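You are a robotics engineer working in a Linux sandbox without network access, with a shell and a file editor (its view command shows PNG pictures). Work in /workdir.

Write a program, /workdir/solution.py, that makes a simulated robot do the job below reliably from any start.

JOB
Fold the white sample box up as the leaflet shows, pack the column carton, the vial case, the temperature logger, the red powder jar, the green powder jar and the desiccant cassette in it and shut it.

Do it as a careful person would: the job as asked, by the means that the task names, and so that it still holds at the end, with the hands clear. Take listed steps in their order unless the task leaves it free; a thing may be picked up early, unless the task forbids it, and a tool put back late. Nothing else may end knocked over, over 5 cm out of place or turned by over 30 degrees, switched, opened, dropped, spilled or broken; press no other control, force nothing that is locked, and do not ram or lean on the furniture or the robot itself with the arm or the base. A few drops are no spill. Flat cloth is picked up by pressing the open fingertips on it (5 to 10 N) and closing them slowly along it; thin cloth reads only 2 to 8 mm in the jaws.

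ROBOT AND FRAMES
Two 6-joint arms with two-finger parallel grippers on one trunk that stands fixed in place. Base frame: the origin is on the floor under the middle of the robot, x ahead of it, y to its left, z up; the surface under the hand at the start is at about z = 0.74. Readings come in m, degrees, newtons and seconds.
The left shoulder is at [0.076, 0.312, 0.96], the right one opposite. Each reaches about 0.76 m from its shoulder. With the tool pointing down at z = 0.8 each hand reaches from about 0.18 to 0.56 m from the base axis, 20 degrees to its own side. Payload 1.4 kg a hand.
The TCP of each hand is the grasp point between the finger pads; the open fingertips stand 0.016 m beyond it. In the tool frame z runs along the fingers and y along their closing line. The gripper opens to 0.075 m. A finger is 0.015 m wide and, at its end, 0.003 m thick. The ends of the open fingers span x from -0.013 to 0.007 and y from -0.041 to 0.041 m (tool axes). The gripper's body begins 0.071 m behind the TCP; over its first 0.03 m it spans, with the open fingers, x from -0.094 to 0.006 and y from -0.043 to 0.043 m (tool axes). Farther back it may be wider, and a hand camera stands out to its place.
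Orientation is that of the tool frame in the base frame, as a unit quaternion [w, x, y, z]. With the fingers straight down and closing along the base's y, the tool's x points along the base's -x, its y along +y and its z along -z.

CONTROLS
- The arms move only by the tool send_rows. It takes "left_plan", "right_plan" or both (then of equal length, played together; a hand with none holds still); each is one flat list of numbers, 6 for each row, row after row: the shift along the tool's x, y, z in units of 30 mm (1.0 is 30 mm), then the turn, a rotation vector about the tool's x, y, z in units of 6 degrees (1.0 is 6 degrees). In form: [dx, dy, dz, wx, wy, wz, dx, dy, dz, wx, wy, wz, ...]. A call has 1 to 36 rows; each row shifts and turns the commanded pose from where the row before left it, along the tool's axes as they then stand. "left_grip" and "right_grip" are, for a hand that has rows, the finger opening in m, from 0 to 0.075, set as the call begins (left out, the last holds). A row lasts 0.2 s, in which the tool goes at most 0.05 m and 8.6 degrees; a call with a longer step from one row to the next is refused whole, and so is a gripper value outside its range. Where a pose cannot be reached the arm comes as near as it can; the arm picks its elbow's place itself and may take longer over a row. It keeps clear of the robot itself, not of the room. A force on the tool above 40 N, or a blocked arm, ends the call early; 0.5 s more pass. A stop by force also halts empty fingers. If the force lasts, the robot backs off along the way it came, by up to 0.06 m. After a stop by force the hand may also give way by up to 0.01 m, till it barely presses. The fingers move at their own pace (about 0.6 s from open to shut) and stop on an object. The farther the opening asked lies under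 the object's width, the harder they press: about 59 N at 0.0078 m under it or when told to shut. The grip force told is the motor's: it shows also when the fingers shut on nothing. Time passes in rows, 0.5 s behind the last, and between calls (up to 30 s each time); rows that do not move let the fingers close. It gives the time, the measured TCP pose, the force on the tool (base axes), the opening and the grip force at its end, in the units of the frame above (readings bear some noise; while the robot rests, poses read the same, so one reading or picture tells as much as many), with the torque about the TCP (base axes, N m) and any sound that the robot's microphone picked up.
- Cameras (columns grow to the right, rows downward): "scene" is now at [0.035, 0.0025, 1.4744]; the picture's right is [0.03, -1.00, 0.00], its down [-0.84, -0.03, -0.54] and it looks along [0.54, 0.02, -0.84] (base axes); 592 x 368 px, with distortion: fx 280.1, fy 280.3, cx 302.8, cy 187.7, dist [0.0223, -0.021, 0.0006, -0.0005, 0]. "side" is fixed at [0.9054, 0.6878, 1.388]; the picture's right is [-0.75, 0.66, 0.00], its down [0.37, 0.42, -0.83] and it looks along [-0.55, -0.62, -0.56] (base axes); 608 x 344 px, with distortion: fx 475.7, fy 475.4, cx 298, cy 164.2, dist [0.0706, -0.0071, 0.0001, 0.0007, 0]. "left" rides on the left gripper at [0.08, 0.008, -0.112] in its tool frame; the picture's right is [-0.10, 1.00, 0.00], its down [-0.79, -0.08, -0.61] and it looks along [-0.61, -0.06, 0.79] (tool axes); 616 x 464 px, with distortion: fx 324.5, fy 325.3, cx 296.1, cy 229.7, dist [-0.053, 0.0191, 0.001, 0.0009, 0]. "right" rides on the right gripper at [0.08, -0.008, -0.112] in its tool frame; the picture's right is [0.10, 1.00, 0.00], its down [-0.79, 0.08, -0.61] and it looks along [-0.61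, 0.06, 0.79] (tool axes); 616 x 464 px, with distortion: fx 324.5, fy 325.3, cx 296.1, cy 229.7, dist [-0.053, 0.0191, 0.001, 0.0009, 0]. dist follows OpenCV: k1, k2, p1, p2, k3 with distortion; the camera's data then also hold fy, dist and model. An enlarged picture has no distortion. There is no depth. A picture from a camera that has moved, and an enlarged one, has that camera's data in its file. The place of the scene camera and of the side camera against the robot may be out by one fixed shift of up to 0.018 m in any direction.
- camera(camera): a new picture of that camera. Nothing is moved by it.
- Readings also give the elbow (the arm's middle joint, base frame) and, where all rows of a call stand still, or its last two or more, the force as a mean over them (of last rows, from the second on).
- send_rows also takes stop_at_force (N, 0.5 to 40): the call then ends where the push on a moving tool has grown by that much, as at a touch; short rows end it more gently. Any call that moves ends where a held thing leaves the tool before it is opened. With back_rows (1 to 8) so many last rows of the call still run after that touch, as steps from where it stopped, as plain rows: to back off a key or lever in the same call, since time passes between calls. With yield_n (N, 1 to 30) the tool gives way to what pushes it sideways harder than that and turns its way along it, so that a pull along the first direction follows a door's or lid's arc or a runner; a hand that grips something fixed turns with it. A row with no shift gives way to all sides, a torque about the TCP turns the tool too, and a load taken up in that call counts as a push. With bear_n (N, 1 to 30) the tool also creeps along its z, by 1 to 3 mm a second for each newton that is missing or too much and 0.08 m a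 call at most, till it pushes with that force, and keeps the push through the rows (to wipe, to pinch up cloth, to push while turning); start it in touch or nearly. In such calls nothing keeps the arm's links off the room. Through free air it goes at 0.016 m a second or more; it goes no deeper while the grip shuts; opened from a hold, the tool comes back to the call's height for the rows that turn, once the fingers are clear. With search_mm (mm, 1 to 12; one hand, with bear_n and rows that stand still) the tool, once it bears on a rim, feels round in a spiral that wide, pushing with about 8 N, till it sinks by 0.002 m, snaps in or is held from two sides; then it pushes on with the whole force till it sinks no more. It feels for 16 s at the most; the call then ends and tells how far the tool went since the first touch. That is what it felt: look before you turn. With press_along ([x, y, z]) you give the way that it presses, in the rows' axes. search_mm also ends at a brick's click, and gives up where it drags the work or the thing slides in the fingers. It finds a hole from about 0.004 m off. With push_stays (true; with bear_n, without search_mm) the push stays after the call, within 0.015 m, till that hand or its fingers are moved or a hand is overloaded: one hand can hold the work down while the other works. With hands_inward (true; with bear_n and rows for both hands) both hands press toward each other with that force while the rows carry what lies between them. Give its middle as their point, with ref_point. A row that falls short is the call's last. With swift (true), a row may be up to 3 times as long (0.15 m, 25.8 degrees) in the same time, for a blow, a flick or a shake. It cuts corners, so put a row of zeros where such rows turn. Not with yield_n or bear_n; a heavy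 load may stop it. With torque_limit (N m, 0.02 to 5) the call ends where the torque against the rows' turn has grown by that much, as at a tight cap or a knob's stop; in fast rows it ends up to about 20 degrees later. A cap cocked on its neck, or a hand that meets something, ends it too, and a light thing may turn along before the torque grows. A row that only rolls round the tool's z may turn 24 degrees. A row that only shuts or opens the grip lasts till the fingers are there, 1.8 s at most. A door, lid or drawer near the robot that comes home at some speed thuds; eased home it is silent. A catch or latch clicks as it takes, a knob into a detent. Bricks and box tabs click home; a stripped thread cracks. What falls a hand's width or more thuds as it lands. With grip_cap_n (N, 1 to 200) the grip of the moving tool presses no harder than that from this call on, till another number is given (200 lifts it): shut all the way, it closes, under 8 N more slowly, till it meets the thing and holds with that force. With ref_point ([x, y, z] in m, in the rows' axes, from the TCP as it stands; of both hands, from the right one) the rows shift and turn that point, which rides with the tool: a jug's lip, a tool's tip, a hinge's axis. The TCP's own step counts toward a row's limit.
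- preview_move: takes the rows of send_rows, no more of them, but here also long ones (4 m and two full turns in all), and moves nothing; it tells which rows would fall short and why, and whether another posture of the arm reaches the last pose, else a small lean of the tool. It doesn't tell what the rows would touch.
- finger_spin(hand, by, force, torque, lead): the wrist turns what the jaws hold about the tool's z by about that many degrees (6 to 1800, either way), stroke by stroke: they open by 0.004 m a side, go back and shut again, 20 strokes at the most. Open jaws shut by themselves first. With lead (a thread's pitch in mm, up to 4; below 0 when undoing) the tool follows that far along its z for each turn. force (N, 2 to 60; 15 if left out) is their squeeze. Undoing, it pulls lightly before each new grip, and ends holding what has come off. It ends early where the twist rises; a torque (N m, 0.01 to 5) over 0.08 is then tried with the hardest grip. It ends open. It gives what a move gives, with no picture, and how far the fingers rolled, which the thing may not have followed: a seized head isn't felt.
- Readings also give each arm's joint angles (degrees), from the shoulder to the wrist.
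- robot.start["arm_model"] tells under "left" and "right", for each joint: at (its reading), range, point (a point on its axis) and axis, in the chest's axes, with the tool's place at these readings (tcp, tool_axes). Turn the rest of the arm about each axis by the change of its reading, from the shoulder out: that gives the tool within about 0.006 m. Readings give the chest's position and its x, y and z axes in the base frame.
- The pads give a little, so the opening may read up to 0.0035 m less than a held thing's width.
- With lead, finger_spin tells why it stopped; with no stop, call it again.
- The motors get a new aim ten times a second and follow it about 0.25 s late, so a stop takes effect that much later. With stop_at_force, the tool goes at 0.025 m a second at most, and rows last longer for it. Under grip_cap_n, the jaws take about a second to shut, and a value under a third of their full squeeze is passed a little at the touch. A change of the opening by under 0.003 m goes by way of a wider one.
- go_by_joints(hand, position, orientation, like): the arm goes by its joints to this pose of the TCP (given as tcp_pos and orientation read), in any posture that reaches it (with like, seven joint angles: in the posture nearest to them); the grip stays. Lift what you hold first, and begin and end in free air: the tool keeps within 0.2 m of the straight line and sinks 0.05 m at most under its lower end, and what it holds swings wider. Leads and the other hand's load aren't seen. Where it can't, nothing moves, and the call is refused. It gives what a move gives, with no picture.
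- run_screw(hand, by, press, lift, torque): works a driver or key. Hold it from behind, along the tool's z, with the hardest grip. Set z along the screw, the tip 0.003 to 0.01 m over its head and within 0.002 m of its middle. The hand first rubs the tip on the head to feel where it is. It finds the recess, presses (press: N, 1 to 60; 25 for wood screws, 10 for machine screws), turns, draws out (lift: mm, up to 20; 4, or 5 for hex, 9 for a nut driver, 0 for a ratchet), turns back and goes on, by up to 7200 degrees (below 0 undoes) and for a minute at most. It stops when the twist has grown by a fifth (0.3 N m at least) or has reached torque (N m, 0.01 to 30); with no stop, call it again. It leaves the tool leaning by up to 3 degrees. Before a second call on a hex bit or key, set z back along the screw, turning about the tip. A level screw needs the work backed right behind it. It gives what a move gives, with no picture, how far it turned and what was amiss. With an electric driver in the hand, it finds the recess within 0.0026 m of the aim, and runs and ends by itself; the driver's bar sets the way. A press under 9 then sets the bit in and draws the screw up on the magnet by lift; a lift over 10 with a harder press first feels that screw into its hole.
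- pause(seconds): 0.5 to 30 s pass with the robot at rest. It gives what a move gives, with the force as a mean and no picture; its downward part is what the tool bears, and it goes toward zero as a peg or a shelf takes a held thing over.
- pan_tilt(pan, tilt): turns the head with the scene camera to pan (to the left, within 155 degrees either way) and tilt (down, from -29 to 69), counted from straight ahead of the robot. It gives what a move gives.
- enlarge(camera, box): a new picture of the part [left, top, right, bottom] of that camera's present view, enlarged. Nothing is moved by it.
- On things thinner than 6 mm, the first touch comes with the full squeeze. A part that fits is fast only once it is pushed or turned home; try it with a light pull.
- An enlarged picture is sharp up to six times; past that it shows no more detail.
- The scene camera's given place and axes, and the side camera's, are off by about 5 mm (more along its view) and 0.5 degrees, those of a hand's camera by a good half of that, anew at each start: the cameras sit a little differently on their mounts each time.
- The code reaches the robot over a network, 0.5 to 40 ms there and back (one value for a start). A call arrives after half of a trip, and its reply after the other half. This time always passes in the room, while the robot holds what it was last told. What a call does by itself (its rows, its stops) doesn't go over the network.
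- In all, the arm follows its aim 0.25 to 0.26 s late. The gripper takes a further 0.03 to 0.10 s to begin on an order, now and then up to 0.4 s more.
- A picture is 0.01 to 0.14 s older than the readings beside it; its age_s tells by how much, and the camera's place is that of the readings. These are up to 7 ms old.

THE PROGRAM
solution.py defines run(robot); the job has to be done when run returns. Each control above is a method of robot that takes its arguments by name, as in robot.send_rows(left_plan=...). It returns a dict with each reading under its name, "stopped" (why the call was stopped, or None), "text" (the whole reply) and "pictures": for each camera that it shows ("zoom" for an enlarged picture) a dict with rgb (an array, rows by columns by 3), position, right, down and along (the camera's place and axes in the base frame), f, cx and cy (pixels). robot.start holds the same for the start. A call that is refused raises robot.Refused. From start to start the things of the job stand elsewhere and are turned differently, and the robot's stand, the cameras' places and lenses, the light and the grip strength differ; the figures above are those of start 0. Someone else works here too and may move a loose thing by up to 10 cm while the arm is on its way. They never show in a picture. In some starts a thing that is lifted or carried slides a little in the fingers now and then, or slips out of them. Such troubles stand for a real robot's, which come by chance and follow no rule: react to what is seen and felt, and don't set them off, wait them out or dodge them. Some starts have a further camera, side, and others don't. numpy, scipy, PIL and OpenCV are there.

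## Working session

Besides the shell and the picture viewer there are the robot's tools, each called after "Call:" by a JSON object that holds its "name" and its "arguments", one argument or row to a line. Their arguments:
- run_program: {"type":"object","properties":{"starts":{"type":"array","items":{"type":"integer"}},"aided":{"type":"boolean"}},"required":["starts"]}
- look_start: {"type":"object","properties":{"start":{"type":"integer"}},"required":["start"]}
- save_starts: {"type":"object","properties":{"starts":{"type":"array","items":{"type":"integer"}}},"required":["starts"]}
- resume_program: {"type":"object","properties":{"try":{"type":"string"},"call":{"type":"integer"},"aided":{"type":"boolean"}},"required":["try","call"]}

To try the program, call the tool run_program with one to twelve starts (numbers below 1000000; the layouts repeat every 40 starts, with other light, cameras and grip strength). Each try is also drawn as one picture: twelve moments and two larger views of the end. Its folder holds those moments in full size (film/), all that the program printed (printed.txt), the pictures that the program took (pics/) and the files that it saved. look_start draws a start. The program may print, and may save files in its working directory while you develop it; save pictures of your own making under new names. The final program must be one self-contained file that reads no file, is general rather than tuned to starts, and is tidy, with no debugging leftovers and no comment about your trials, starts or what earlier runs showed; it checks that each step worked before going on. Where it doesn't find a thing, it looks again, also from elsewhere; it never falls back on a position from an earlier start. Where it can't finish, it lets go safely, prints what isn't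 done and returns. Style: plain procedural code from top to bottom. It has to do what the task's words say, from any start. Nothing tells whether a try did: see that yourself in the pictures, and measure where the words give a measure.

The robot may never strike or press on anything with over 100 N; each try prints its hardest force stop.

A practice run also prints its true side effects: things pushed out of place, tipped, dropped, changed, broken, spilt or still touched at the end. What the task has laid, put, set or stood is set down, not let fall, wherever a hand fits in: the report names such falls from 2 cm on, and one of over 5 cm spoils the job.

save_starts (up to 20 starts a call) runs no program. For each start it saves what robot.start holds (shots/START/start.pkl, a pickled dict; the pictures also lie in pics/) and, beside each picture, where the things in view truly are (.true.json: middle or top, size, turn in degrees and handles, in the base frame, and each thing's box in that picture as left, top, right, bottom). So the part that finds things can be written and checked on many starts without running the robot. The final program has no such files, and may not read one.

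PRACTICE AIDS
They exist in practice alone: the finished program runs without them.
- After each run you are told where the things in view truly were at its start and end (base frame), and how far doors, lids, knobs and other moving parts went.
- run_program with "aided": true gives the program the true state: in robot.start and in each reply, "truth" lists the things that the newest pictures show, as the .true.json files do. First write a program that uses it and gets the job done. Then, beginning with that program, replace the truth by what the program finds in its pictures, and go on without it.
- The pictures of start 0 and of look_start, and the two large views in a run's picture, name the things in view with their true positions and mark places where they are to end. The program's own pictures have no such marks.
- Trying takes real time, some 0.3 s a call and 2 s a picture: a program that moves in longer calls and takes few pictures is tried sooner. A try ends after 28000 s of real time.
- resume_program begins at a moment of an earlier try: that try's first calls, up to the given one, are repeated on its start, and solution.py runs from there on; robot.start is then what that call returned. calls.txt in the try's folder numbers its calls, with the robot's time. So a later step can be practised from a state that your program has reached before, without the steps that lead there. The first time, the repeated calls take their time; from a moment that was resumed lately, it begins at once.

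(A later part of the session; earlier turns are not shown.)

```bash
cd /workdir && ls && wc -l src/*.py dev.py && cat go.sh mk.sh last.sh && cat src/a_core.py src/b_move.py
```

```text
__pycache__
a10.py
a11.py
a2.py
a3.py
a4.py
a5.py
a6.py
a7.py
a8.py
a9.py
brief.py
cr.py
dev.py
e1.py
e10.py
e11.py
e12.py
e13.py
e14.py
e15.py
e16.py
e17.py
e18.py
e19.py
e2.py
e20.py
e21.py
e22.py
e23.py
e24.py
e25.py
e26.py
e27.py
e28.py
e29.py
e3.py
e30.py
e31.py
e32.py
e33.py
e34.py
e35.py
e36.py
e37.py
e38.py
e4.py
e40.py
e41.py
e5.py
e6.py
e7.py
e8.py
e9.py
exp_base.py
flatfit.py
g.py
go.sh
kin.py
last.sh
mk.sh
mont.py
mot.py
off.py
pics
runs
shots
solution.py
src
src_082
src_old
start0
t.py
t1.py
t10.py
t11.py
t2.py
t3.py
t4.py
t5.py
t6.py
t7.py
t8.py
t9.py
tools.py
v
   117 src/a_core.py
   315 src/b_move.py
    87 src/c_cam.py
   208 src/d_blank.py
    56 src/e_box.py
   198 src/f_look.py
    55 src/f_table.py
    90 src/g_things.py
    98 src/h_shift.py
   200 src/i_crease.py
    68 src/j_ears.py
   135 src/k_front.py
   114 src/l_pack.py
   156 src/m_lid.py
    66 src/n_run.py
   145 dev.py
  2108 total
#!/bin/bash
# go.sh minutes [staged args]
echo "def run(robot): staged(robot, until=$(( $(date +%s) + 60*$1 )), $2)" > e41.py; ./mk.sh e41.py; date
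#!/bin/bash
cd /workdir; cat src/*.py dev.py "$@" g.py > solution.py; python3 -m py_compile solution.py
#!/bin/bash
d=$(ls -dt /workdir/runs/*/ | head -1); echo $d; cat $d/log.txt | cut -c1-${1:-230}; cat $d/printed.txt | tail -8; ls $d/pics | grep png | tr '\n' ' '
import cv2
import numpy as np
from scipy.ndimage import map_coordinates
from scipy.optimize import least_squares
from scipy.spatial.distance import cdist
from scipy.spatial.transform import Rotation

# ---------------------------------------------------------------- geometry
# Lengths are in mm and angles in degrees. A pose is a pair (position, rotation matrix).

X, Y, Z = np.eye(3)
DOWN = np.diag([-1.0, 1.0, -1.0])
TABLE = 740.0


def vec(*values):
    return np.array(values, float)


def norm(v):
    return float(np.linalg.norm(v))


def unit(v):
    return np.asarray(v, float) / np.linalg.norm(v)


def sin(deg):
    return np.sin(np.radians(deg))


def cos(deg):
    return np.cos(np.radians(deg))


def atan2(y, x):
    return np.degrees(np.arctan2(y, x))


def turn(rotvec):
    """Rotation matrix of a rotation vector in degrees."""
    return cv2.Rodrigues(np.radians(np.asarray(rotvec, float)))[0]


def rotvec(R):
    return np.degrees(Rotation.from_matrix(R).as_rotvec())


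def blend(a, b, t):
    return a[0] + (b[0] - a[0]) * t, a[1] @ turn(rotvec(a[1].T @ b[1]) * t)


# ---------------------------------------------------------------- arm model

HANDS = ('left', 'right')
MIRROR = {'left': -1, 'right': 1}
ARM_BASE = {'left': vec(60, 300, 960.1), 'right': vec(60, -300, 960.1)}
UPPER_ARM, FOREARM, FOREARM_BEND, WRIST = 264.0, 252.7, 13.75, 74.0
WRIST_TO_TCP = vec(44.5, 0, 166.4)
JOINT_RANGE = np.array([[-148, 173], [-88, 118], [2, 175], [-88, 88], [2, 178], [-118, 118]], float)
JOINT_GIVE = vec(0, 0.04, -0.04, 0.65, 0.35, 0)       # degrees per N m, not seen by the encoders
JOINT_STIFFNESS = vec(75, 75, 75, 11, 11, 11)          # N m per radian
JOINT_LAG = vec(0.15, 0.6, 0.45, 0.2, 0.35, 0.28)     # degrees that friction keeps a joint short of its aim


def chain(hand, q):
    """The tool's pose, and a point and the axis of each joint."""
    s = MIRROR[hand]
    R1 = turn(Z * s * q[0])
    shoulder = ARM_BASE[hand] + R1 @ X * 20
    elbow = shoulder + R1 @ vec(sin(q[1]), 0, cos(q[1])) * UPPER_ARM
    slope = q[1] + q[2] - FOREARM_BEND
    knuckle = elbow + R1 @ vec(sin(slope), 0, cos(slope)) * FOREARM
    R4 = R1 @ turn(Y * (q[1] + q[2] + q[3]))
    wrist = knuckle + R4 @ Z * WRIST
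    R5 = R4 @ turn(X * s * (q[4] - 90))
    R = R5 @ turn(Z * s * q[5])
    points = np.array([ARM_BASE[hand], shoulder, elbow, knuckle, wrist, wrist])
    axes = np.array([s * Z, R1 @ Y, R1 @ Y, R1 @ Y, s * R4 @ X, s * R5 @ Z])
    return (wrist + R @ WRIST_TO_TCP, R), points, axes


def forward(hand, q):
    return chain(hand, q)[0]


def joint_room(q):
    return min((q - JOINT_RANGE[:, 0]).min(), (JOINT_RANGE[:, 1] - q).min())


def inverse(hand, pose):
    """Joint angles for a pose, and the margin left to the joints' ends and to the full stretch."""
    p, R = pose
    s = MIRROR[hand]
    w = p - R @ WRIST_TO_TCP - ARM_BASE[hand]
    swing = atan2(w[1], w[0])
    M = turn(-Z * swing) @ R
    pitch = atan2(M[0, 2], M[2, 2]) % 360
    side = -np.degrees(np.arcsin(np.clip(M[1, 2], -1, 1)))
    N = (turn(Y * pitch) @ turn(X * side)).T @ M
    out = np.hypot(w[0], w[1]) - 20 - WRIST * sin(pitch)
    up = w[2] - WRIST * cos(pitch)
    span = np.hypot(out, up)
    bend = np.degrees(np.arccos(np.clip((span ** 2 - UPPER_ARM ** 2 - FOREARM ** 2) / (2 * UPPER_ARM * FOREARM), -1, 1)))
    q2 = atan2(out, up) - atan2(FOREARM * sin(bend), UPPER_ARM + FOREARM * cos(bend))
    q3 = bend + FOREARM_BEND
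    q = vec(s * swing, q2, q3, pitch - q2 - q3, 90 + s * side, s * atan2(N[1, 0], N[0, 0]))
    return q, min(joint_room(q), UPPER_ARM + FOREARM - span)


def sag(hand, q):
    """How far the arm's own weight bends each joint beyond its reading."""
    (p, R), points, axes = chain(hand, q)
    masses = vec(0, 1.25, 0.85, 0.46, 0.35, 0.75)
    middles = np.vstack([(points[:4] + points[1:5]) / 2, points[4], points[4] + R @ vec(5, 0, 80)])
    levers = np.triu(np.ones((6, 6))) * masses @ middles - np.cumsum(masses[::-1])[::-1, None] * points
    return JOINT_GIVE * 0.00981 * (levers[:, 0] * axes[:, 1] - levers[:, 1] * axes[:, 0])


# ---------------------------------------------------------------- moving

class Trouble(Exception):
    """A step can't be done."""


TIP = vec(0, 0, 16)
PLATE = vec(-200, -450, 835), vec(164, 450, 880)      # the robot's base plate
ALONG_LINKS = np.array([np.interp(np.arange(4), (t - 1, t, t + 1), (0, 1, 0)) for t in np.r_[0.2:1:0.2, 1:2:1 / 6, 2:3.1:0.5]])
state = {}      # what the program knows of the robot and of the box


def reading(hand):
    reply = state['reply']
    w, x, y, z = reply[hand + '_orientation']
    return np.array(reply[hand + '_tcp_pos']) * 1000, Rotation.from_quat([x, y, z, w]).as_matrix()


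def to_true(hand, pose):
    q = inverse(hand, pose)[0]
    p, R = forward(hand, q + state['offsets'][hand] + sag(hand, q))
    return p + state['base_error'][hand], R


def to_read(hand, pose):
    q = inverse(hand, (pose[0] - state['base_error'][hand], pose[1]))[0] - state['offsets'][hand]
    return forward(hand, q - sag(hand, q))


def effort(hand):
    """The torque that each joint exerts beyond its friction."""
    lag = inverse(hand, state['command'][hand])[0] - inverse(hand, reading(hand))[0]
    return np.radians(lag - np.clip(lag, -JOINT_LAG, JOINT_LAG)) * JOINT_STIFFNESS


def where(hand):
    """Where the tool truly is."""
    return to_true(hand, forward(hand, inverse(hand, reading(hand))[0] - JOINT_GIVE * effort(hand)))


def aim(hand):
    """Where the tool has been told to be."""
    return to_true(hand, state['command'][hand])


def opening(hand):
    return state['reply'][hand + '_opening'] * 1000


def force(hand):
    return np.array(state['reply'][hand + '_ft_force'])


def reachable(hand, poses, margin=3):
    return all(min(inverse(hand, pose)[1], inverse(hand, to_read(hand, pose))[1]) > margin for pose in poses)


def arm_spheres(hand, pose, width):
    """Spheres (x, y, z, radius) that cover a hand and its arm."""
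    (p, R), joints, axes = chain(hand, inverse(hand, pose)[0])
    wide = max(width / 2 + 26, 46) - 25
    own = [(x, s * y, z, r) for s in (-1, 1) for x, y, z, r in ((-3, width / 2 + 2, 6, 12), (-20, width / 2 + 3, -35, 26), (-69, wide, -82, 27), (-18, wide, -82, 27))]
    own = np.array(own + [(-44.5, 0, -130, 45), (78, 0, -115, 24)])
    own[:, :3] = p + own[:, :3] @ R.T
    links = np.full((len(ALONG_LINKS) + 1, 4), 42.0)
    links[:-1, :3] = ALONG_LINKS @ joints[1:5]
    links[-1, :3] = joints[4] - axes[4] * MIRROR[hand] * 55
    return np.vstack([own, links])


def clearance(hand, pose, width, theirs):
    """The gap between an arm and the plate or the spheres of the other arm."""
    own = arm_spheres(hand, pose, width)
    arms = cdist(own[:, :3], theirs[:, :3]) - own[:, 3:] - theirs[:, 3]
    plate = np.linalg.norm(own[:, :3] - own[:, :3].clip(*PLATE), axis=1) - own[:, 3]
    return min(arms.min(), plate.min())


def least(margins):
    """The least of some margins, or the first one that is well below zero."""
    lowest = np.inf
    for margin in margins:
        lowest = min(lowest, margin)
        if lowest < -15:
            break
    return lowest


def room(hand, poses, width=75, other=None):
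    """The least margin along some poses: to the joints' ends, to the full stretch and to the robot itself."""
    name = HANDS[1 - HANDS.index(hand)]
    theirs = arm_spheres(name, reading(name) if other is None else other, opening(name))

    def margin(pose):
        q, free = inverse(hand, (pose[0] - state['base_error'][hand], pose[1]))
        return free if free < -15 else min(free, joint_room(q - state['offsets'][hand]), clearance(hand, pose, width, theirs))

    return least(margin(pose) for pose in poses)


def first_fit(options, margin, enough=15):
    """The first option whose margin is enough, or else the one with the most."""
    best = None
    for option in options:
        value = margin(option)
        if best is None or value > best[0]:
            best = value, option
        if value >= enough:
            break
    return best[1]


def send(plans, grips=None, batch=36, **options):
    """Play lists of poses (as the motors read them), one list for each hand. False if the move was cut short."""
    count = max(len(plan) for plan in plans.values())
    for first in range(0, count, batch):
        args = {hand + '_grip': float(np.clip(width, 0, 75)) / 1000 for hand, width in (grips or {}).items() if width is not None}
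        for hand, plan in plans.items():
            rows = []
            for i in range(first, min(first + batch, count)):
                (p0, R0), (p1, R1) = state['command'][hand], plan[min(i, len(plan) - 1)]
                rows += list(R0.T @ (p1 - p0) / 30) + list(rotvec(R0.T @ R1) / 6)
                state['command'][hand] = p1, R1
            args[hand + '_plan'] = [float(value) for value in rows]
        reply = state['reply'] = state['robot'].send_rows(**args, **options)
        state['clicks'] += reply['text'].count('click')
        if reply['stopped'] or 'out of reach' in reply['text']:
            for hand in HANDS if reply['stopped'] else plans:
                state['command'][hand] = reading(hand)
                state['push'][hand] = np.zeros(6)
                state['lost'][hand] = True
            return False
    return True


def plan(hand, poses, step=40, swivel=7.5, start=None):
    """Cut a way through true poses into rows of at most `step` mm and `swivel` degrees."""
    rows, last = [], start or aim(hand)
    for pose in poses:
        count = max(1, int(np.ceil(max(norm(pose[0] - last[0]) / step, norm(rotvec(last[1].T @ pose[1])) / swivel) - 1e-6)))
        rows += [to_read(hand, blend(last, pose, (i + 1) / count)) for i in range(count)]
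        last = pose
    return rows


def move(hand, *poses, step=40, swivel=7.5, grip=None, rest=0, **options):
    rows = plan(hand, poses, step, swivel)
    return send({hand: rows + rows[-1:] * rest}, {hand: grip}, **options)


def shift(hand, by, **options):
    p, R = aim(hand)
    return move(hand, (p + by, R), **options)


def set_grip(hand, width, rows=3, **options):
    return send({hand: [state['command'][hand]] * rows}, {hand: width}, **options)


def regain(hand):
    """After a move that was cut short, give the arm an absolute aim again."""
    if state['lost'][hand]:
        reply = state['reply']
        state['command'][hand] = reading(hand)
        try:
            state['reply'] = state['robot'].go_by_joints(hand=hand, position=reply[hand + '_tcp_pos'],
                                                         orientation=reply[hand + '_orientation'], like=reply[hand + '_joint angles'])
            state['lost'][hand] = False
        except state['robot'].Refused:
            pass


def by_joints(hand, pose, start=None, count=4):
    """Poses on the way to a pose, evenly spaced in the joints."""
    q0, q1 = inverse(hand, start or aim(hand))[0], inverse(hand, pose)[0]
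    return [forward(hand, q0 + (q1 - q0) * i / count) for i in range(1, count)] + [pose]


def way_to(hand, pose):
    """Poses that lead to a pose, with a detour if the straight way comes near the robot itself."""
    start = aim(hand)
    middle, R = by_joints(hand, pose, count=2)[0]
    aside = -Y * MIRROR[hand]
    detours = [(middle + way * far, R) for far in (50, 100, 150) for way in (X, aside, unit(X + aside), Z, unit(X + Z))]
    ways = [by_joints(hand, pose, count=8)] + [by_joints(hand, via, count=5) + by_joints(hand, pose, via, 5) for via in detours]
    enough = min(room(hand, [start, pose]), 20) - 2
    way = first_fit(ways, lambda way: room(hand, way), enough)
    return way[1::2] if way is ways[0] else way


def swing(hand, pose, **options):
    """Go to a pose through free air."""
    regain(hand)
    state['push'][hand] = np.zeros(6)
    return move(hand, *way_to(hand, pose), step=46, swivel=8.2, **options)


def arrive(hand, *poses, step=40, swivel=7.5, grip=None, within=1.2, tries=3):
    """Move through free air and end exactly at the last pose, leading each joint by its friction."""
    rows = plan(hand, poses, step, swivel)
    goal = inverse(hand, rows[-1])[0]
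    now = inverse(hand, reading(hand))[0]
    lead = np.zeros(6)
    for row in rows:
        q = inverse(hand, row)[0]
        lead = np.where(np.abs(q - now) > 0.15, np.sign(q - now) * JOINT_LAG, lead)
        now = np.where(np.abs(q - now) > 0.15, q, now)
    if not send({hand: rows + [forward(hand, goal + lead)] * 2}, {hand: grip}):
        return False
    for _ in range(tries):
        p, R = where(hand)
        if norm(p - poses[-1][0]) < within and norm(rotvec(R.T @ poses[-1][1])) < within / 2:
            break
        miss = goal - inverse(hand, reading(hand))[0]
        lead = np.where(np.abs(miss) < 0.1, lead, np.where(miss * lead > 0, lead + miss * 0.8, np.sign(miss) * JOINT_LAG * 0.7))
        if np.abs(miss).max() > 3 or not send({hand: [forward(hand, goal + lead.clip(-3 * JOINT_LAG, 3 * JOINT_LAG))] * 2}):
            return False
    return True


def wrench(R, push, point=TIP, torque=(0, 0, 0)):
    """A push (N) at a point of the tool, as a force and a torque (N m) about the TCP."""
    return np.concatenate([push, np.cross(R @ point / 1000, push) + torque])


def loaded(hand, pose, load):
    """The aim that makes the soft arm, held up at this pose, exert a wrench."""
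    q = inverse(hand, pose)[0]
    (p, R), points, axes = chain(hand, q)
    torque = np.sum(axes * (np.cross((p - points) / 1000, load[:3]) + load[3:]), 1)
    return forward(hand, q + np.degrees(torque / JOINT_STIFFNESS) + JOINT_GIVE * torque)


def glide_rows(hand, poses, pushes=None, step=4, swivel=4):
    """Rows that follow poses closely and push on the way as given; each joint is led by its friction."""
    pushes = np.atleast_2d(np.zeros(3) if pushes is None else np.asarray(pushes, float))
    pushes = [push if len(push) == 6 else wrench(pose[1], push) for pose, push in zip(poses, np.broadcast_to(pushes, (len(poses), pushes.shape[1])))]
    last, before, rows = where(hand), state['push'][hand], []
    lead = np.clip(inverse(hand, state['command'][hand])[0] - inverse(hand, reading(hand))[0], -JOINT_LAG, JOINT_LAG) * (norm(before) == 0)
    q = inverse(hand, last)[0]
    for pose, push in zip(poses, pushes):
        need = max(norm(pose[0] - last[0]) / step, norm(rotvec(last[1].T @ pose[1])) / swivel, norm(push - before) / 4)
        count = max(1, int(np.ceil(need - 1e-6)))
        for i in range(1, count + 1):
            here = blend(last, pose, i / count)
            change = inverse(hand, here)[0] - q
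            q = q + change
            lead = np.clip(lead + 4 * change, -JOINT_LAG, JOINT_LAG)
            bearing = loaded(hand, here, before + (push - before) * i / count)
            rows.append(forward(hand, inverse(hand, bearing)[0] + lead))
        last, before = pose, push
    state['push'][hand] = np.array(before)
    return plan(hand, rows, step=max(step, 20) + 10)


def glide(hand, poses, pushes=None, step=4, swivel=4, grip=None, rest=1, **options):
    rows = glide_rows(hand, poses, pushes, step, swivel)
    return send({hand: rows + rows[-1:] * rest}, {hand: grip}, **options)


def glide_both(poses, pushes, rest=2):
    """Glide with both hands at once; both arguments are dicts by hand."""
    rows = {hand: glide_rows(hand, poses[hand], pushes[hand]) for hand in HANDS}
    count = max(len(own) for own in rows.values())
    return send({hand: [own[i * len(own) // count] for i in range(count)] + own[-1:] * rest for hand, own in rows.items()})


def raised(pose, by):
    return pose[0] + Z * by, pose[1]


def lift_off(hand, by=80, **options):
    pose = where(hand)
    glide(hand, [raised(pose, 2), raised(pose, by)], step=20, rest=0, **options)
    regain(hand)


def park_pose(hand, spin=0):
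    return forward(hand, vec(-28, -20, 97, 68, 90, spin))


def park(*hands):
    """Swing hands out of the scene camera's view."""
    for _ in range(2):
        goals = {hand: park_pose(hand, np.clip(inverse(hand, where(hand))[0][5], -55, 80)) for hand in hands}
        hands = [hand for hand in hands if norm(where(hand)[0] - goals[hand][0]) > 40]
        for hand in hands:
            regain(hand)
            state['push'][hand] = np.zeros(6)
        if not hands or send({hand: plan(hand, way_to(hand, goals[hand]), 46, 8.2) for hand in hands}):
            break


def withdraw(hand, by=35):
    """Turn the whole arm outward about its base."""
    q = inverse(hand, aim(hand))[0]
    return move(hand, *by_joints(hand, forward(hand, q - vec(by, 0, 0, 0, 0, 0))))


def begin(robot):
    start = robot.start
    state.update(robot=robot, reply=start, offsets={}, base_error={}, mount={}, mount_error={}, command={}, push={}, lost={}, clicks=0)
    for hand in HANDS:
        state['command'][hand] = p, _ = reading(hand)
        state['lost'][hand] = False
        state['push'][hand] = np.zeros(6)
        state['offsets'][hand] = np.zeros(6)
        state['base_error'][hand] = np.zeros(3)
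        state['mount_error'][hand] = np.zeros(6)
        R = Rotation.from_matrix(np.array(start['arm_model'][hand]['tool_axes']).T).as_matrix()
        at, axes = given_pose(start['pictures'][hand])
        state['mount'][hand] = R.T @ (at - p), R.T @ axes
    state['scene_error'] = np.zeros(6)
```

```bash
cd /workdir && cat src/e_box.py src/i_crease.py src/n_run.py
```

```text
# ---------------------------------------------------------------- the box as hinged panels

SIDES = {'near': -1, 'far': 1}


def both_halves(half):
    return half + [(-x, y) for x, y in half[::-1]]


def panel_table():
    """For each panel: its parent, a point of its crease, the way outward from it, and its outline in the flat blank."""
    panels = {'bottom': (None, (0, 0), (0, 1), both_halves([(101.5, -86.6), (101.5, 86.6)])),
              'front wall': ('bottom', (0, 86.6), (0, 1), both_halves([(103, 86.6), (103, 134.6)])),
              'wall top': ('front wall', (0, 134.6), (0, 1), both_halves([(103, 134.6), (99.1, 141.4)])),
              'inner wall': ('wall top', (0, 141.4), (0, 1),
                             both_halves([(99.1, 141.4), (96.2, 186.7), (73, 186.7), (72, 189.7), (40, 189.7), (39, 186.7)])),
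              'back wall': ('bottom', (0, -86.6), (0, -1), both_halves([(103, -86.6), (103, -135.1)])),
              'lid': ('back wall', (0, -135.1), (0, -1), both_halves([(98.2, -135.1), (98.2, -297.4)])),
              'lid flap': ('lid', (0, -297.4), (0, -1), both_halves([(92.1, -297.4), (92.1, -302.2), (80.8, -340.4)]))}
    for side, s in SIDES.items():
        for name, parent, crease, out, outline in (
                ('wall', 'bottom', (101.5, 0), (1, 0), [(101.5, -83.1), (150, -83.1), (150, 83.1), (101.5, 83.1)]),
                ('front ear', side + ' wall', (126.5, 83.1), (0, 1), [(105, 83.1), (148.1, 83.1), (148.1, 122.1), (138.1, 142.2), (105, 142.2)]),
                ('back ear', side + ' wall', (126.5, -83.1), (0, -1), [(105, -83.1), (148.1, -83.1), (148.1, -121), (138, -140.9), (105, -140.9)]),
                ('wing', 'lid', (98.2, -232), (1, 0), [(98.2, -143), (109.2, -146.1), (125, -163.2), (137.4, -186.6), (137.4, -278.3), (98.2, -293.8)])):
            panels[side + ' ' + name] = parent, (s * crease[0], crease[1]), (s * out[0], out[1]), [(s * x, y) for x, y in outline]
    return {name: (parent, vec(*crease, CARD / 2), vec(*out, 0), np.array([(x, y, CARD / 2) for x, y in outline]))
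            for name, (parent, crease, out, outline) in panels.items()}


PANELS = panel_table()


def panel_pose(name, place=None, angles=None):
    """The pose that takes a panel's points in the flat blank to where they are now."""
    parent, crease, out, _ = PANELS[name]
    if parent is None:
        return box_pose(state['place'] if place is None else place)
    R = turn(np.cross(out, Z) * (state['angles'] if angles is None else angles)[name])
    return compose(panel_pose(parent, place, angles), (crease - R @ crease, R))


def on_box(*point):
    p, B = box_pose(state['place'])
    return p + B @ vec(*point)


def box_axes():
    return box_pose(state['place'])[1]


def panel_corners(name, place=None):
    p, R = panel_pose(name, place)
    return p + PANELS[name][3] @ R.T


# ---------------------------------------------------------------- creasing a flap with one hand
# One finger pins the card behind the crease, the other catches the flap's edge; the hand rolls and closes.
# A crease springs back to a fixed share of the angle that it was held at.

WIDTH = {'near wall': 48.5, 'far wall': 48.5, 'near wing': 39.2, 'far wing': 39.2, 'lid flap': 43.0, 'inner wall': 45.3, 'front wall': 56.3}
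SPRING_BACK = 0.58


def flap_angle(name):
    return state['angles'][name] + (state['angles']['wall top'] if name == 'inner wall' else 0)


def crease_at(name, side, along):
    _, point, out, _ = PANELS[name]
    out = box_axes() @ out
    axis = np.cross(out, Z)
    return dict(name=name, hinge=on_box(point[0], point[1], CARD) + axis * along, out=out, axis=axis, side=side, width=WIDTH[name],
                angle=flap_angle(name), upright=np.array([np.cross(side * out, -Z), side * out, -Z]).T)


def bite_pose(crease, pin, width, roll, lift=0):
    """The pose with one fingertip `pin` mm behind the crease."""
    R = turn(crease['axis'] * roll) @ crease['upright']
    return crease['hinge'] - crease['out'] * pin + Z * lift - R @ vec(-3, -crease['side'] * width / 2, 16), R


def bite_room(crease):
    spots = [crease['hinge'] - crease['out'] * 25]
    if crease['angle'] < 13:
        spots.append(crease['hinge'] + crease['out'] * (crease['width'] + 6))
    steps = (45, 75, 0), (15, 55, 36), (5, 60, -2), (25, 8, 32), (20, 75, 0, 80)
    support = on_table(*spots)
    return support if support < 0 else min(support, room('right', [bite_pose(crease, *step) for step in steps]) - 8)


def best_crease(name):
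    """The place along a crease, and the way round of the hand, that leave the arm room."""
    shifts = (25, 10) if name in ('inner wall', 'front wall') else (0, -22, 22)
    return first_fit([crease_at(name, side, -along * side) for along in shifts for side in (1, -1)], bite_room, 17)


def bite_now(crease):
    """The present distance of the pin behind the crease, the opening and the roll."""
    p, R = where('right')
    width = opening('right')
    pin = (crease['hinge'] - p - R @ vec(0, -crease['side'] * width / 2, 16)) @ crease['out']
    return pin, width, atan2(R[:, 2] @ crease['out'], -R[2, 2])


def bear(crease, steps, press, inward=0.28, share=1, **options):
    """Go through (pin, opening, roll) steps while the pin bears down.
    `inward` is the push away from the flap and `share` the load on the pin, both as parts of the whole."""
    def load(pose, width, press, inward):
        full = wrench(pose[1], -Z - crease['out'] * inward, vec(0, -crease['side'] * (width / 2 + 1.5) * share, 16)) * press
        bend = np.abs(inverse('right', loaded('right', pose, full))[0] - inverse('right', pose)[0]).max()
        return full * min(1, 24 / bend, state['most press'] / press)

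    poses = [bite_pose(crease, *step) for step in steps]
    loads = [load(pose, step[1], press, inward) for pose, step in zip(poses, steps)]
    # A call may only end with the arm trailing its aim by a modest way.
    ends = [load(poses[-1], steps[-1][1], press * part, inward * way) for part, way in ((1, 1), (1, 0.7), (1, 0.4), (1, 0), (0.8, 0), (0.6, 0))]
    last = first_fit(ends, lambda end: 44 + 3.3 * norm(end[:3]) - norm(loaded('right', poses[-1], end)[0] - poses[-1][0]), 0)
    rows = glide_rows('right', poses, loads, options.pop('step', 4), options.pop('swivel', 3))
    rows += rows[-1:] * options.pop('rest', 0)
    if last is not ends[0]:
        rows += plan('right', [loaded('right', poses[-1], last)], 30, start=to_true('right', rows[-1]))
        state['push']['right'] = last
    done = send({'right': rows}, {'right': options.pop('grip', None)}, **options)
    if not done:
        trace(crease, 'stop')
        state['most press'] = max(min(state['most press'], press) * 0.88, 15)
    return done


def straddle(crease, pin):
    """Set the open jaws down astride the flap."""
    high, first = 15 + crease['width'] * sin(min(crease['angle'], 90)), pin
    if crease['name'] == 'front wall':
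        high, first = high + 48, pin - 5 - max(48 * cos(crease['angle'] + flap_angle('inner wall')), 0)
    way = [bite_pose(crease, first, 75, -2, high), bite_pose(crease, first, 75, -2, max(high - 30, 12)), bite_pose(crease, pin, 75, -2, 7)]
    return (swing('right', bite_pose(crease, first, 75, -2, max(high, 75)), grip=75, grip_cap_n=200)
            and glide('right', way, step=15, swivel=7, rest=0) and bear(crease, [(pin, 75, -2)], 6, 0, 0, step=3))


def widest_pin(crease):
    """How far behind the crease the pin may stand with the other finger still beyond the flap's edge."""
    return 69 - crease['width'] * cos(crease['angle']) - 1.3 * sin(crease['angle'])


def roll_up(crease, rolls, press):
    """Roll about the pin with the flap's edge held in the jaws."""
    def span(pin, roll):
        rise = crease['width'] * sin(crease['angle']) + pin * sin(roll)
        return pin * cos(roll) + np.sqrt(max(crease['width'] ** 2 - rise ** 2, 0))

    for start, end in zip(rolls[:-1], rolls[1:]):
        pin, width, _ = bite_now(crease)
        steps = [(pin, max(width + span(pin, roll) - span(pin, start), 3), roll) for roll in np.linspace(start, end, 4)[1:]]
        if not bear(crease, steps, press, rest=1):
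            return False
        trace(crease, 'roll')
    return True


def jaw_opening(crease, pin, roll, angle):
    """The opening at which the free finger holds the flap at an angle."""
    if angle < 90 + roll:
        width = min(crease['width'], 49.5)
        return (pin + width * cos(angle) + 1.5 * sin(angle)) * cos(roll) + (width * sin(angle) - 1.3) * sin(roll)
    slope = -sin(angle) / cos(angle)
    return (0.4 + slope * pin) / (sin(roll) + slope * cos(roll))


def let_go(crease):
    pin, width, roll = bite_now(crease)
    if width < 66 and not state['lost']['right']:
        bear(crease, [(pin, 75, roll)], 10, 0, step=9, grip=75, grip_cap_n=200)
    if crease['name'] == 'front wall' and state['angles']['inner wall'] > 40:
        way = (pin + 2, 75, roll, 4), (max(pin, 25), 75, roll * 0.8, 25), (25, 75, roll * 0.3, 85), (25, 75, 0, 115)
    else:
        way = (pin, 75, roll, 3), (pin, 75, roll * 0.6, 25), (min(pin, 25), 75, 0, 80)
    glide('right', [bite_pose(crease, *step) for step in way], step=14, swivel=7, grip=75, grip_cap_n=200, rest=0)
    regain('right')


def lift_flap(crease):
    """Raise a flap that lies flat."""
    pin = 68 - crease['width'] * cos(crease['angle'])
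    if straddle(crease, pin) and bear(crease, [(pin, 68, -2)], 6, 0, 0, grip=0, grip_cap_n=5, rest=3):
        pin, width, _ = bite_now(crease)
        if width > crease['width'] - 6 and bear(crease, [(pin, width, -2.5)], 24, share=0.5) and set_grip('right', 0, rows=2, grip_cap_n=16):
            trace(crease, 'firm')
            roll_up(crease, (-2, 16, 34), 24)


def tip_flap(crease, target):
    """Turn a partly raised flap over to an angle."""
    pin = widest_pin(crease)
    stop = jaw_opening(crease, pin - 3, 25, target - 18)
    if not (straddle(crease, pin) and bear(crease, [(pin, 75, -2)], 22, share=0.8)
            and bear(crease, [(pin, 67, -2)], 22, share=0.8, grip=stop, grip_cap_n=12, rest=2) and roll_up(crease, (-2, 15, 30), 22)):
        return
    for _ in range(4):
        pin, width, _ = bite_now(crease)
        last = jaw_opening(crease, pin - 1, 30, target)
        goal = min(max(width - 18, last), 72)
        cap = 13 if width > jaw_opening(crease, pin, 30, 62) else 30
        if not bear(crease, [(pin, goal, 30)], 22 if cap < 20 else 18, 0.25, rest=1, grip=goal, grip_cap_n=cap):
            return
        trace(crease, 'draw')
        if opening('right') < last + 2.5:
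            set_grip('right', None, rows=16)
            return
        if opening('right') > width - 3:
            return


def overbend_flap(crease, target):
    """Bend a standing flap far over and keep it there a while, so that it springs back to upright."""
    def step(angle, most):
        pin, radius = bite_now(crease)[0], 0.68 * crease['width']
        roll = min(atan2(radius * sin(angle), pin + radius * cos(angle)), most)
        return pin, min(jaw_opening(crease, pin, roll, angle), 73), roll

    pin = min(widest_pin(crease) + 1, crease['width'] + 15)
    if not (straddle(crease, pin) and bear(crease, [(pin, 75, -2), (pin, 75, 10)], 18, 0.15, swivel=5)):
        return
    press, share = (25, -0.5) if crease['name'] in ('near wall', 'far wall') else (18, 0)
    stages = [(77, 26, 18, 0.22, 1, 0), (112, 27, 18, 0.2, 1, 0), (target - 20, 28, 18, 0.15, 0.5, 0), (target - 8, 25, press, 0.08, 0, 1)]
    stages = [stage for stage in stages if crease['angle'] + 7 < stage[0] < target and (stage[0] in (77, 112) or stage[0] > 120)]
    for angle, roll, press, inward, share, rest in stages + [(target, 20 if target > 135 else 28, press, 0.08, share, 26)]:
        goal = step(angle, roll)
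        if not bear(crease, [goal], press, inward, share, rest=rest, grip=goal[1], grip_cap_n=40):
            return
        trace(crease, 'flat %d o%.0f r%.0f' % (angle, goal[1], goal[2]))


def crease_flap(name, rest, good, fair):
    """Work a flap until it stands by itself at about `rest` degrees; `good` is enough, and `fair` will do after some tries."""
    target, bends = rest / SPRING_BACK, 0
    state['most press'] = 25
    for _ in range(12):
        if flap_angle(name) >= (good if bends < 3 else fair):
            return
        make_room(lambda: bite_room(best_crease(name)), 3)
        crease = best_crease(name)
        trace(crease, '-- ' + name)
        if crease['angle'] < 13:
            lift_flap(crease)
        elif crease['angle'] < 45:
            tip_flap(crease, min(target, 124))
        else:
            overbend_flap(crease, min(target + 4 * bends, 172))
            bends += 1
        let_go(crease)
        look(name)
    if flap_angle(name) < fair:
        raise Trouble('the %s would not stay up' % name)


# ---------------------------------------------------------------- the job

def measure_blank(guess):
    """Find the flat blank in an enlarged picture of the scene camera."""
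    view = scene_view(blank_corners(guess))
    place, share = match_blank(view, guess, (36, 36), guess[2] + np.arange(-8, 9, 2), 3)
    return view, place, share


def get_bearings():
    """Find the blank, use its outline to learn the errors of the arms and the cameras, and map the table round it."""
    park(*HANDS)
    for _ in range(3):
        _, before, _ = measure_blank(find_blank())
        views = survey(before)
        view, after, share = measure_blank(before)
        if share > 0.3 and norm((after - before) * vec(1, 1, 2)) < 7:
            place, sightings = calibrate(views, before)
            log('calibrated', place, true_place(), len(views), [sum(s[0]['hand'] == hand for s in sightings) for hand in HANDS])
            if all(sum(found[0]['hand'] == hand for found in sightings) >= 2 for hand in HANDS):
                break
    else:
        raise Trouble('the flat box could not be measured')
    seen, _, _ = sight_blank(view, after)
    state['scene_error'] = difference(view['given'], compose(box_pose(place), seen))
    state.update(place=place, angles=dict.fromkeys(PANELS, 0.0), share=0.45, shifts=0)
    map_table(scene_view())
    log('scene', state['scene_error'], 'edge', state['table edge'])


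def fold_sides():
    for side in SIDES:
        crease_flap(side + ' wall', 89, 83.5, 79)


def crease_lid():
    for side in SIDES:
        crease_flap(side + ' wing', 93, 89.5, 87)
    crease_flap('lid flap', 71, 62, 55)


def let_go_safely():
    if 8 < opening('left') < 60 and state['reply']['left_grip_force'] > 5:
        set_down()
    for hand in HANDS:
        if where(hand)[0][2] < TABLE + 110:
            lift_off(hand, 80, grip=min(opening(hand) + 25, 75), grip_cap_n=200)
    park(*HANDS)


STEPS = (('finding the box', get_bearings), ('the side walls', fold_sides), ('the ears', fold_ears), ('the front wall', roll_in_front),
         ("the lid's wings and flap", crease_lid), ('the back wall', raise_lid), ('packing', pack), ('shutting the lid', shut_lid))


def run(robot):
    begin(robot)
    for index, (_, step) in enumerate(STEPS):
        try:
            step()
        except (Trouble, robot.Refused) as trouble:
            let_go_safely()
            print('Stopped: %s. Not done: %s.' % (trouble, ', '.join(name for name, _ in STEPS[index:])))
            return
    print('The box is folded, packed and shut.')
```

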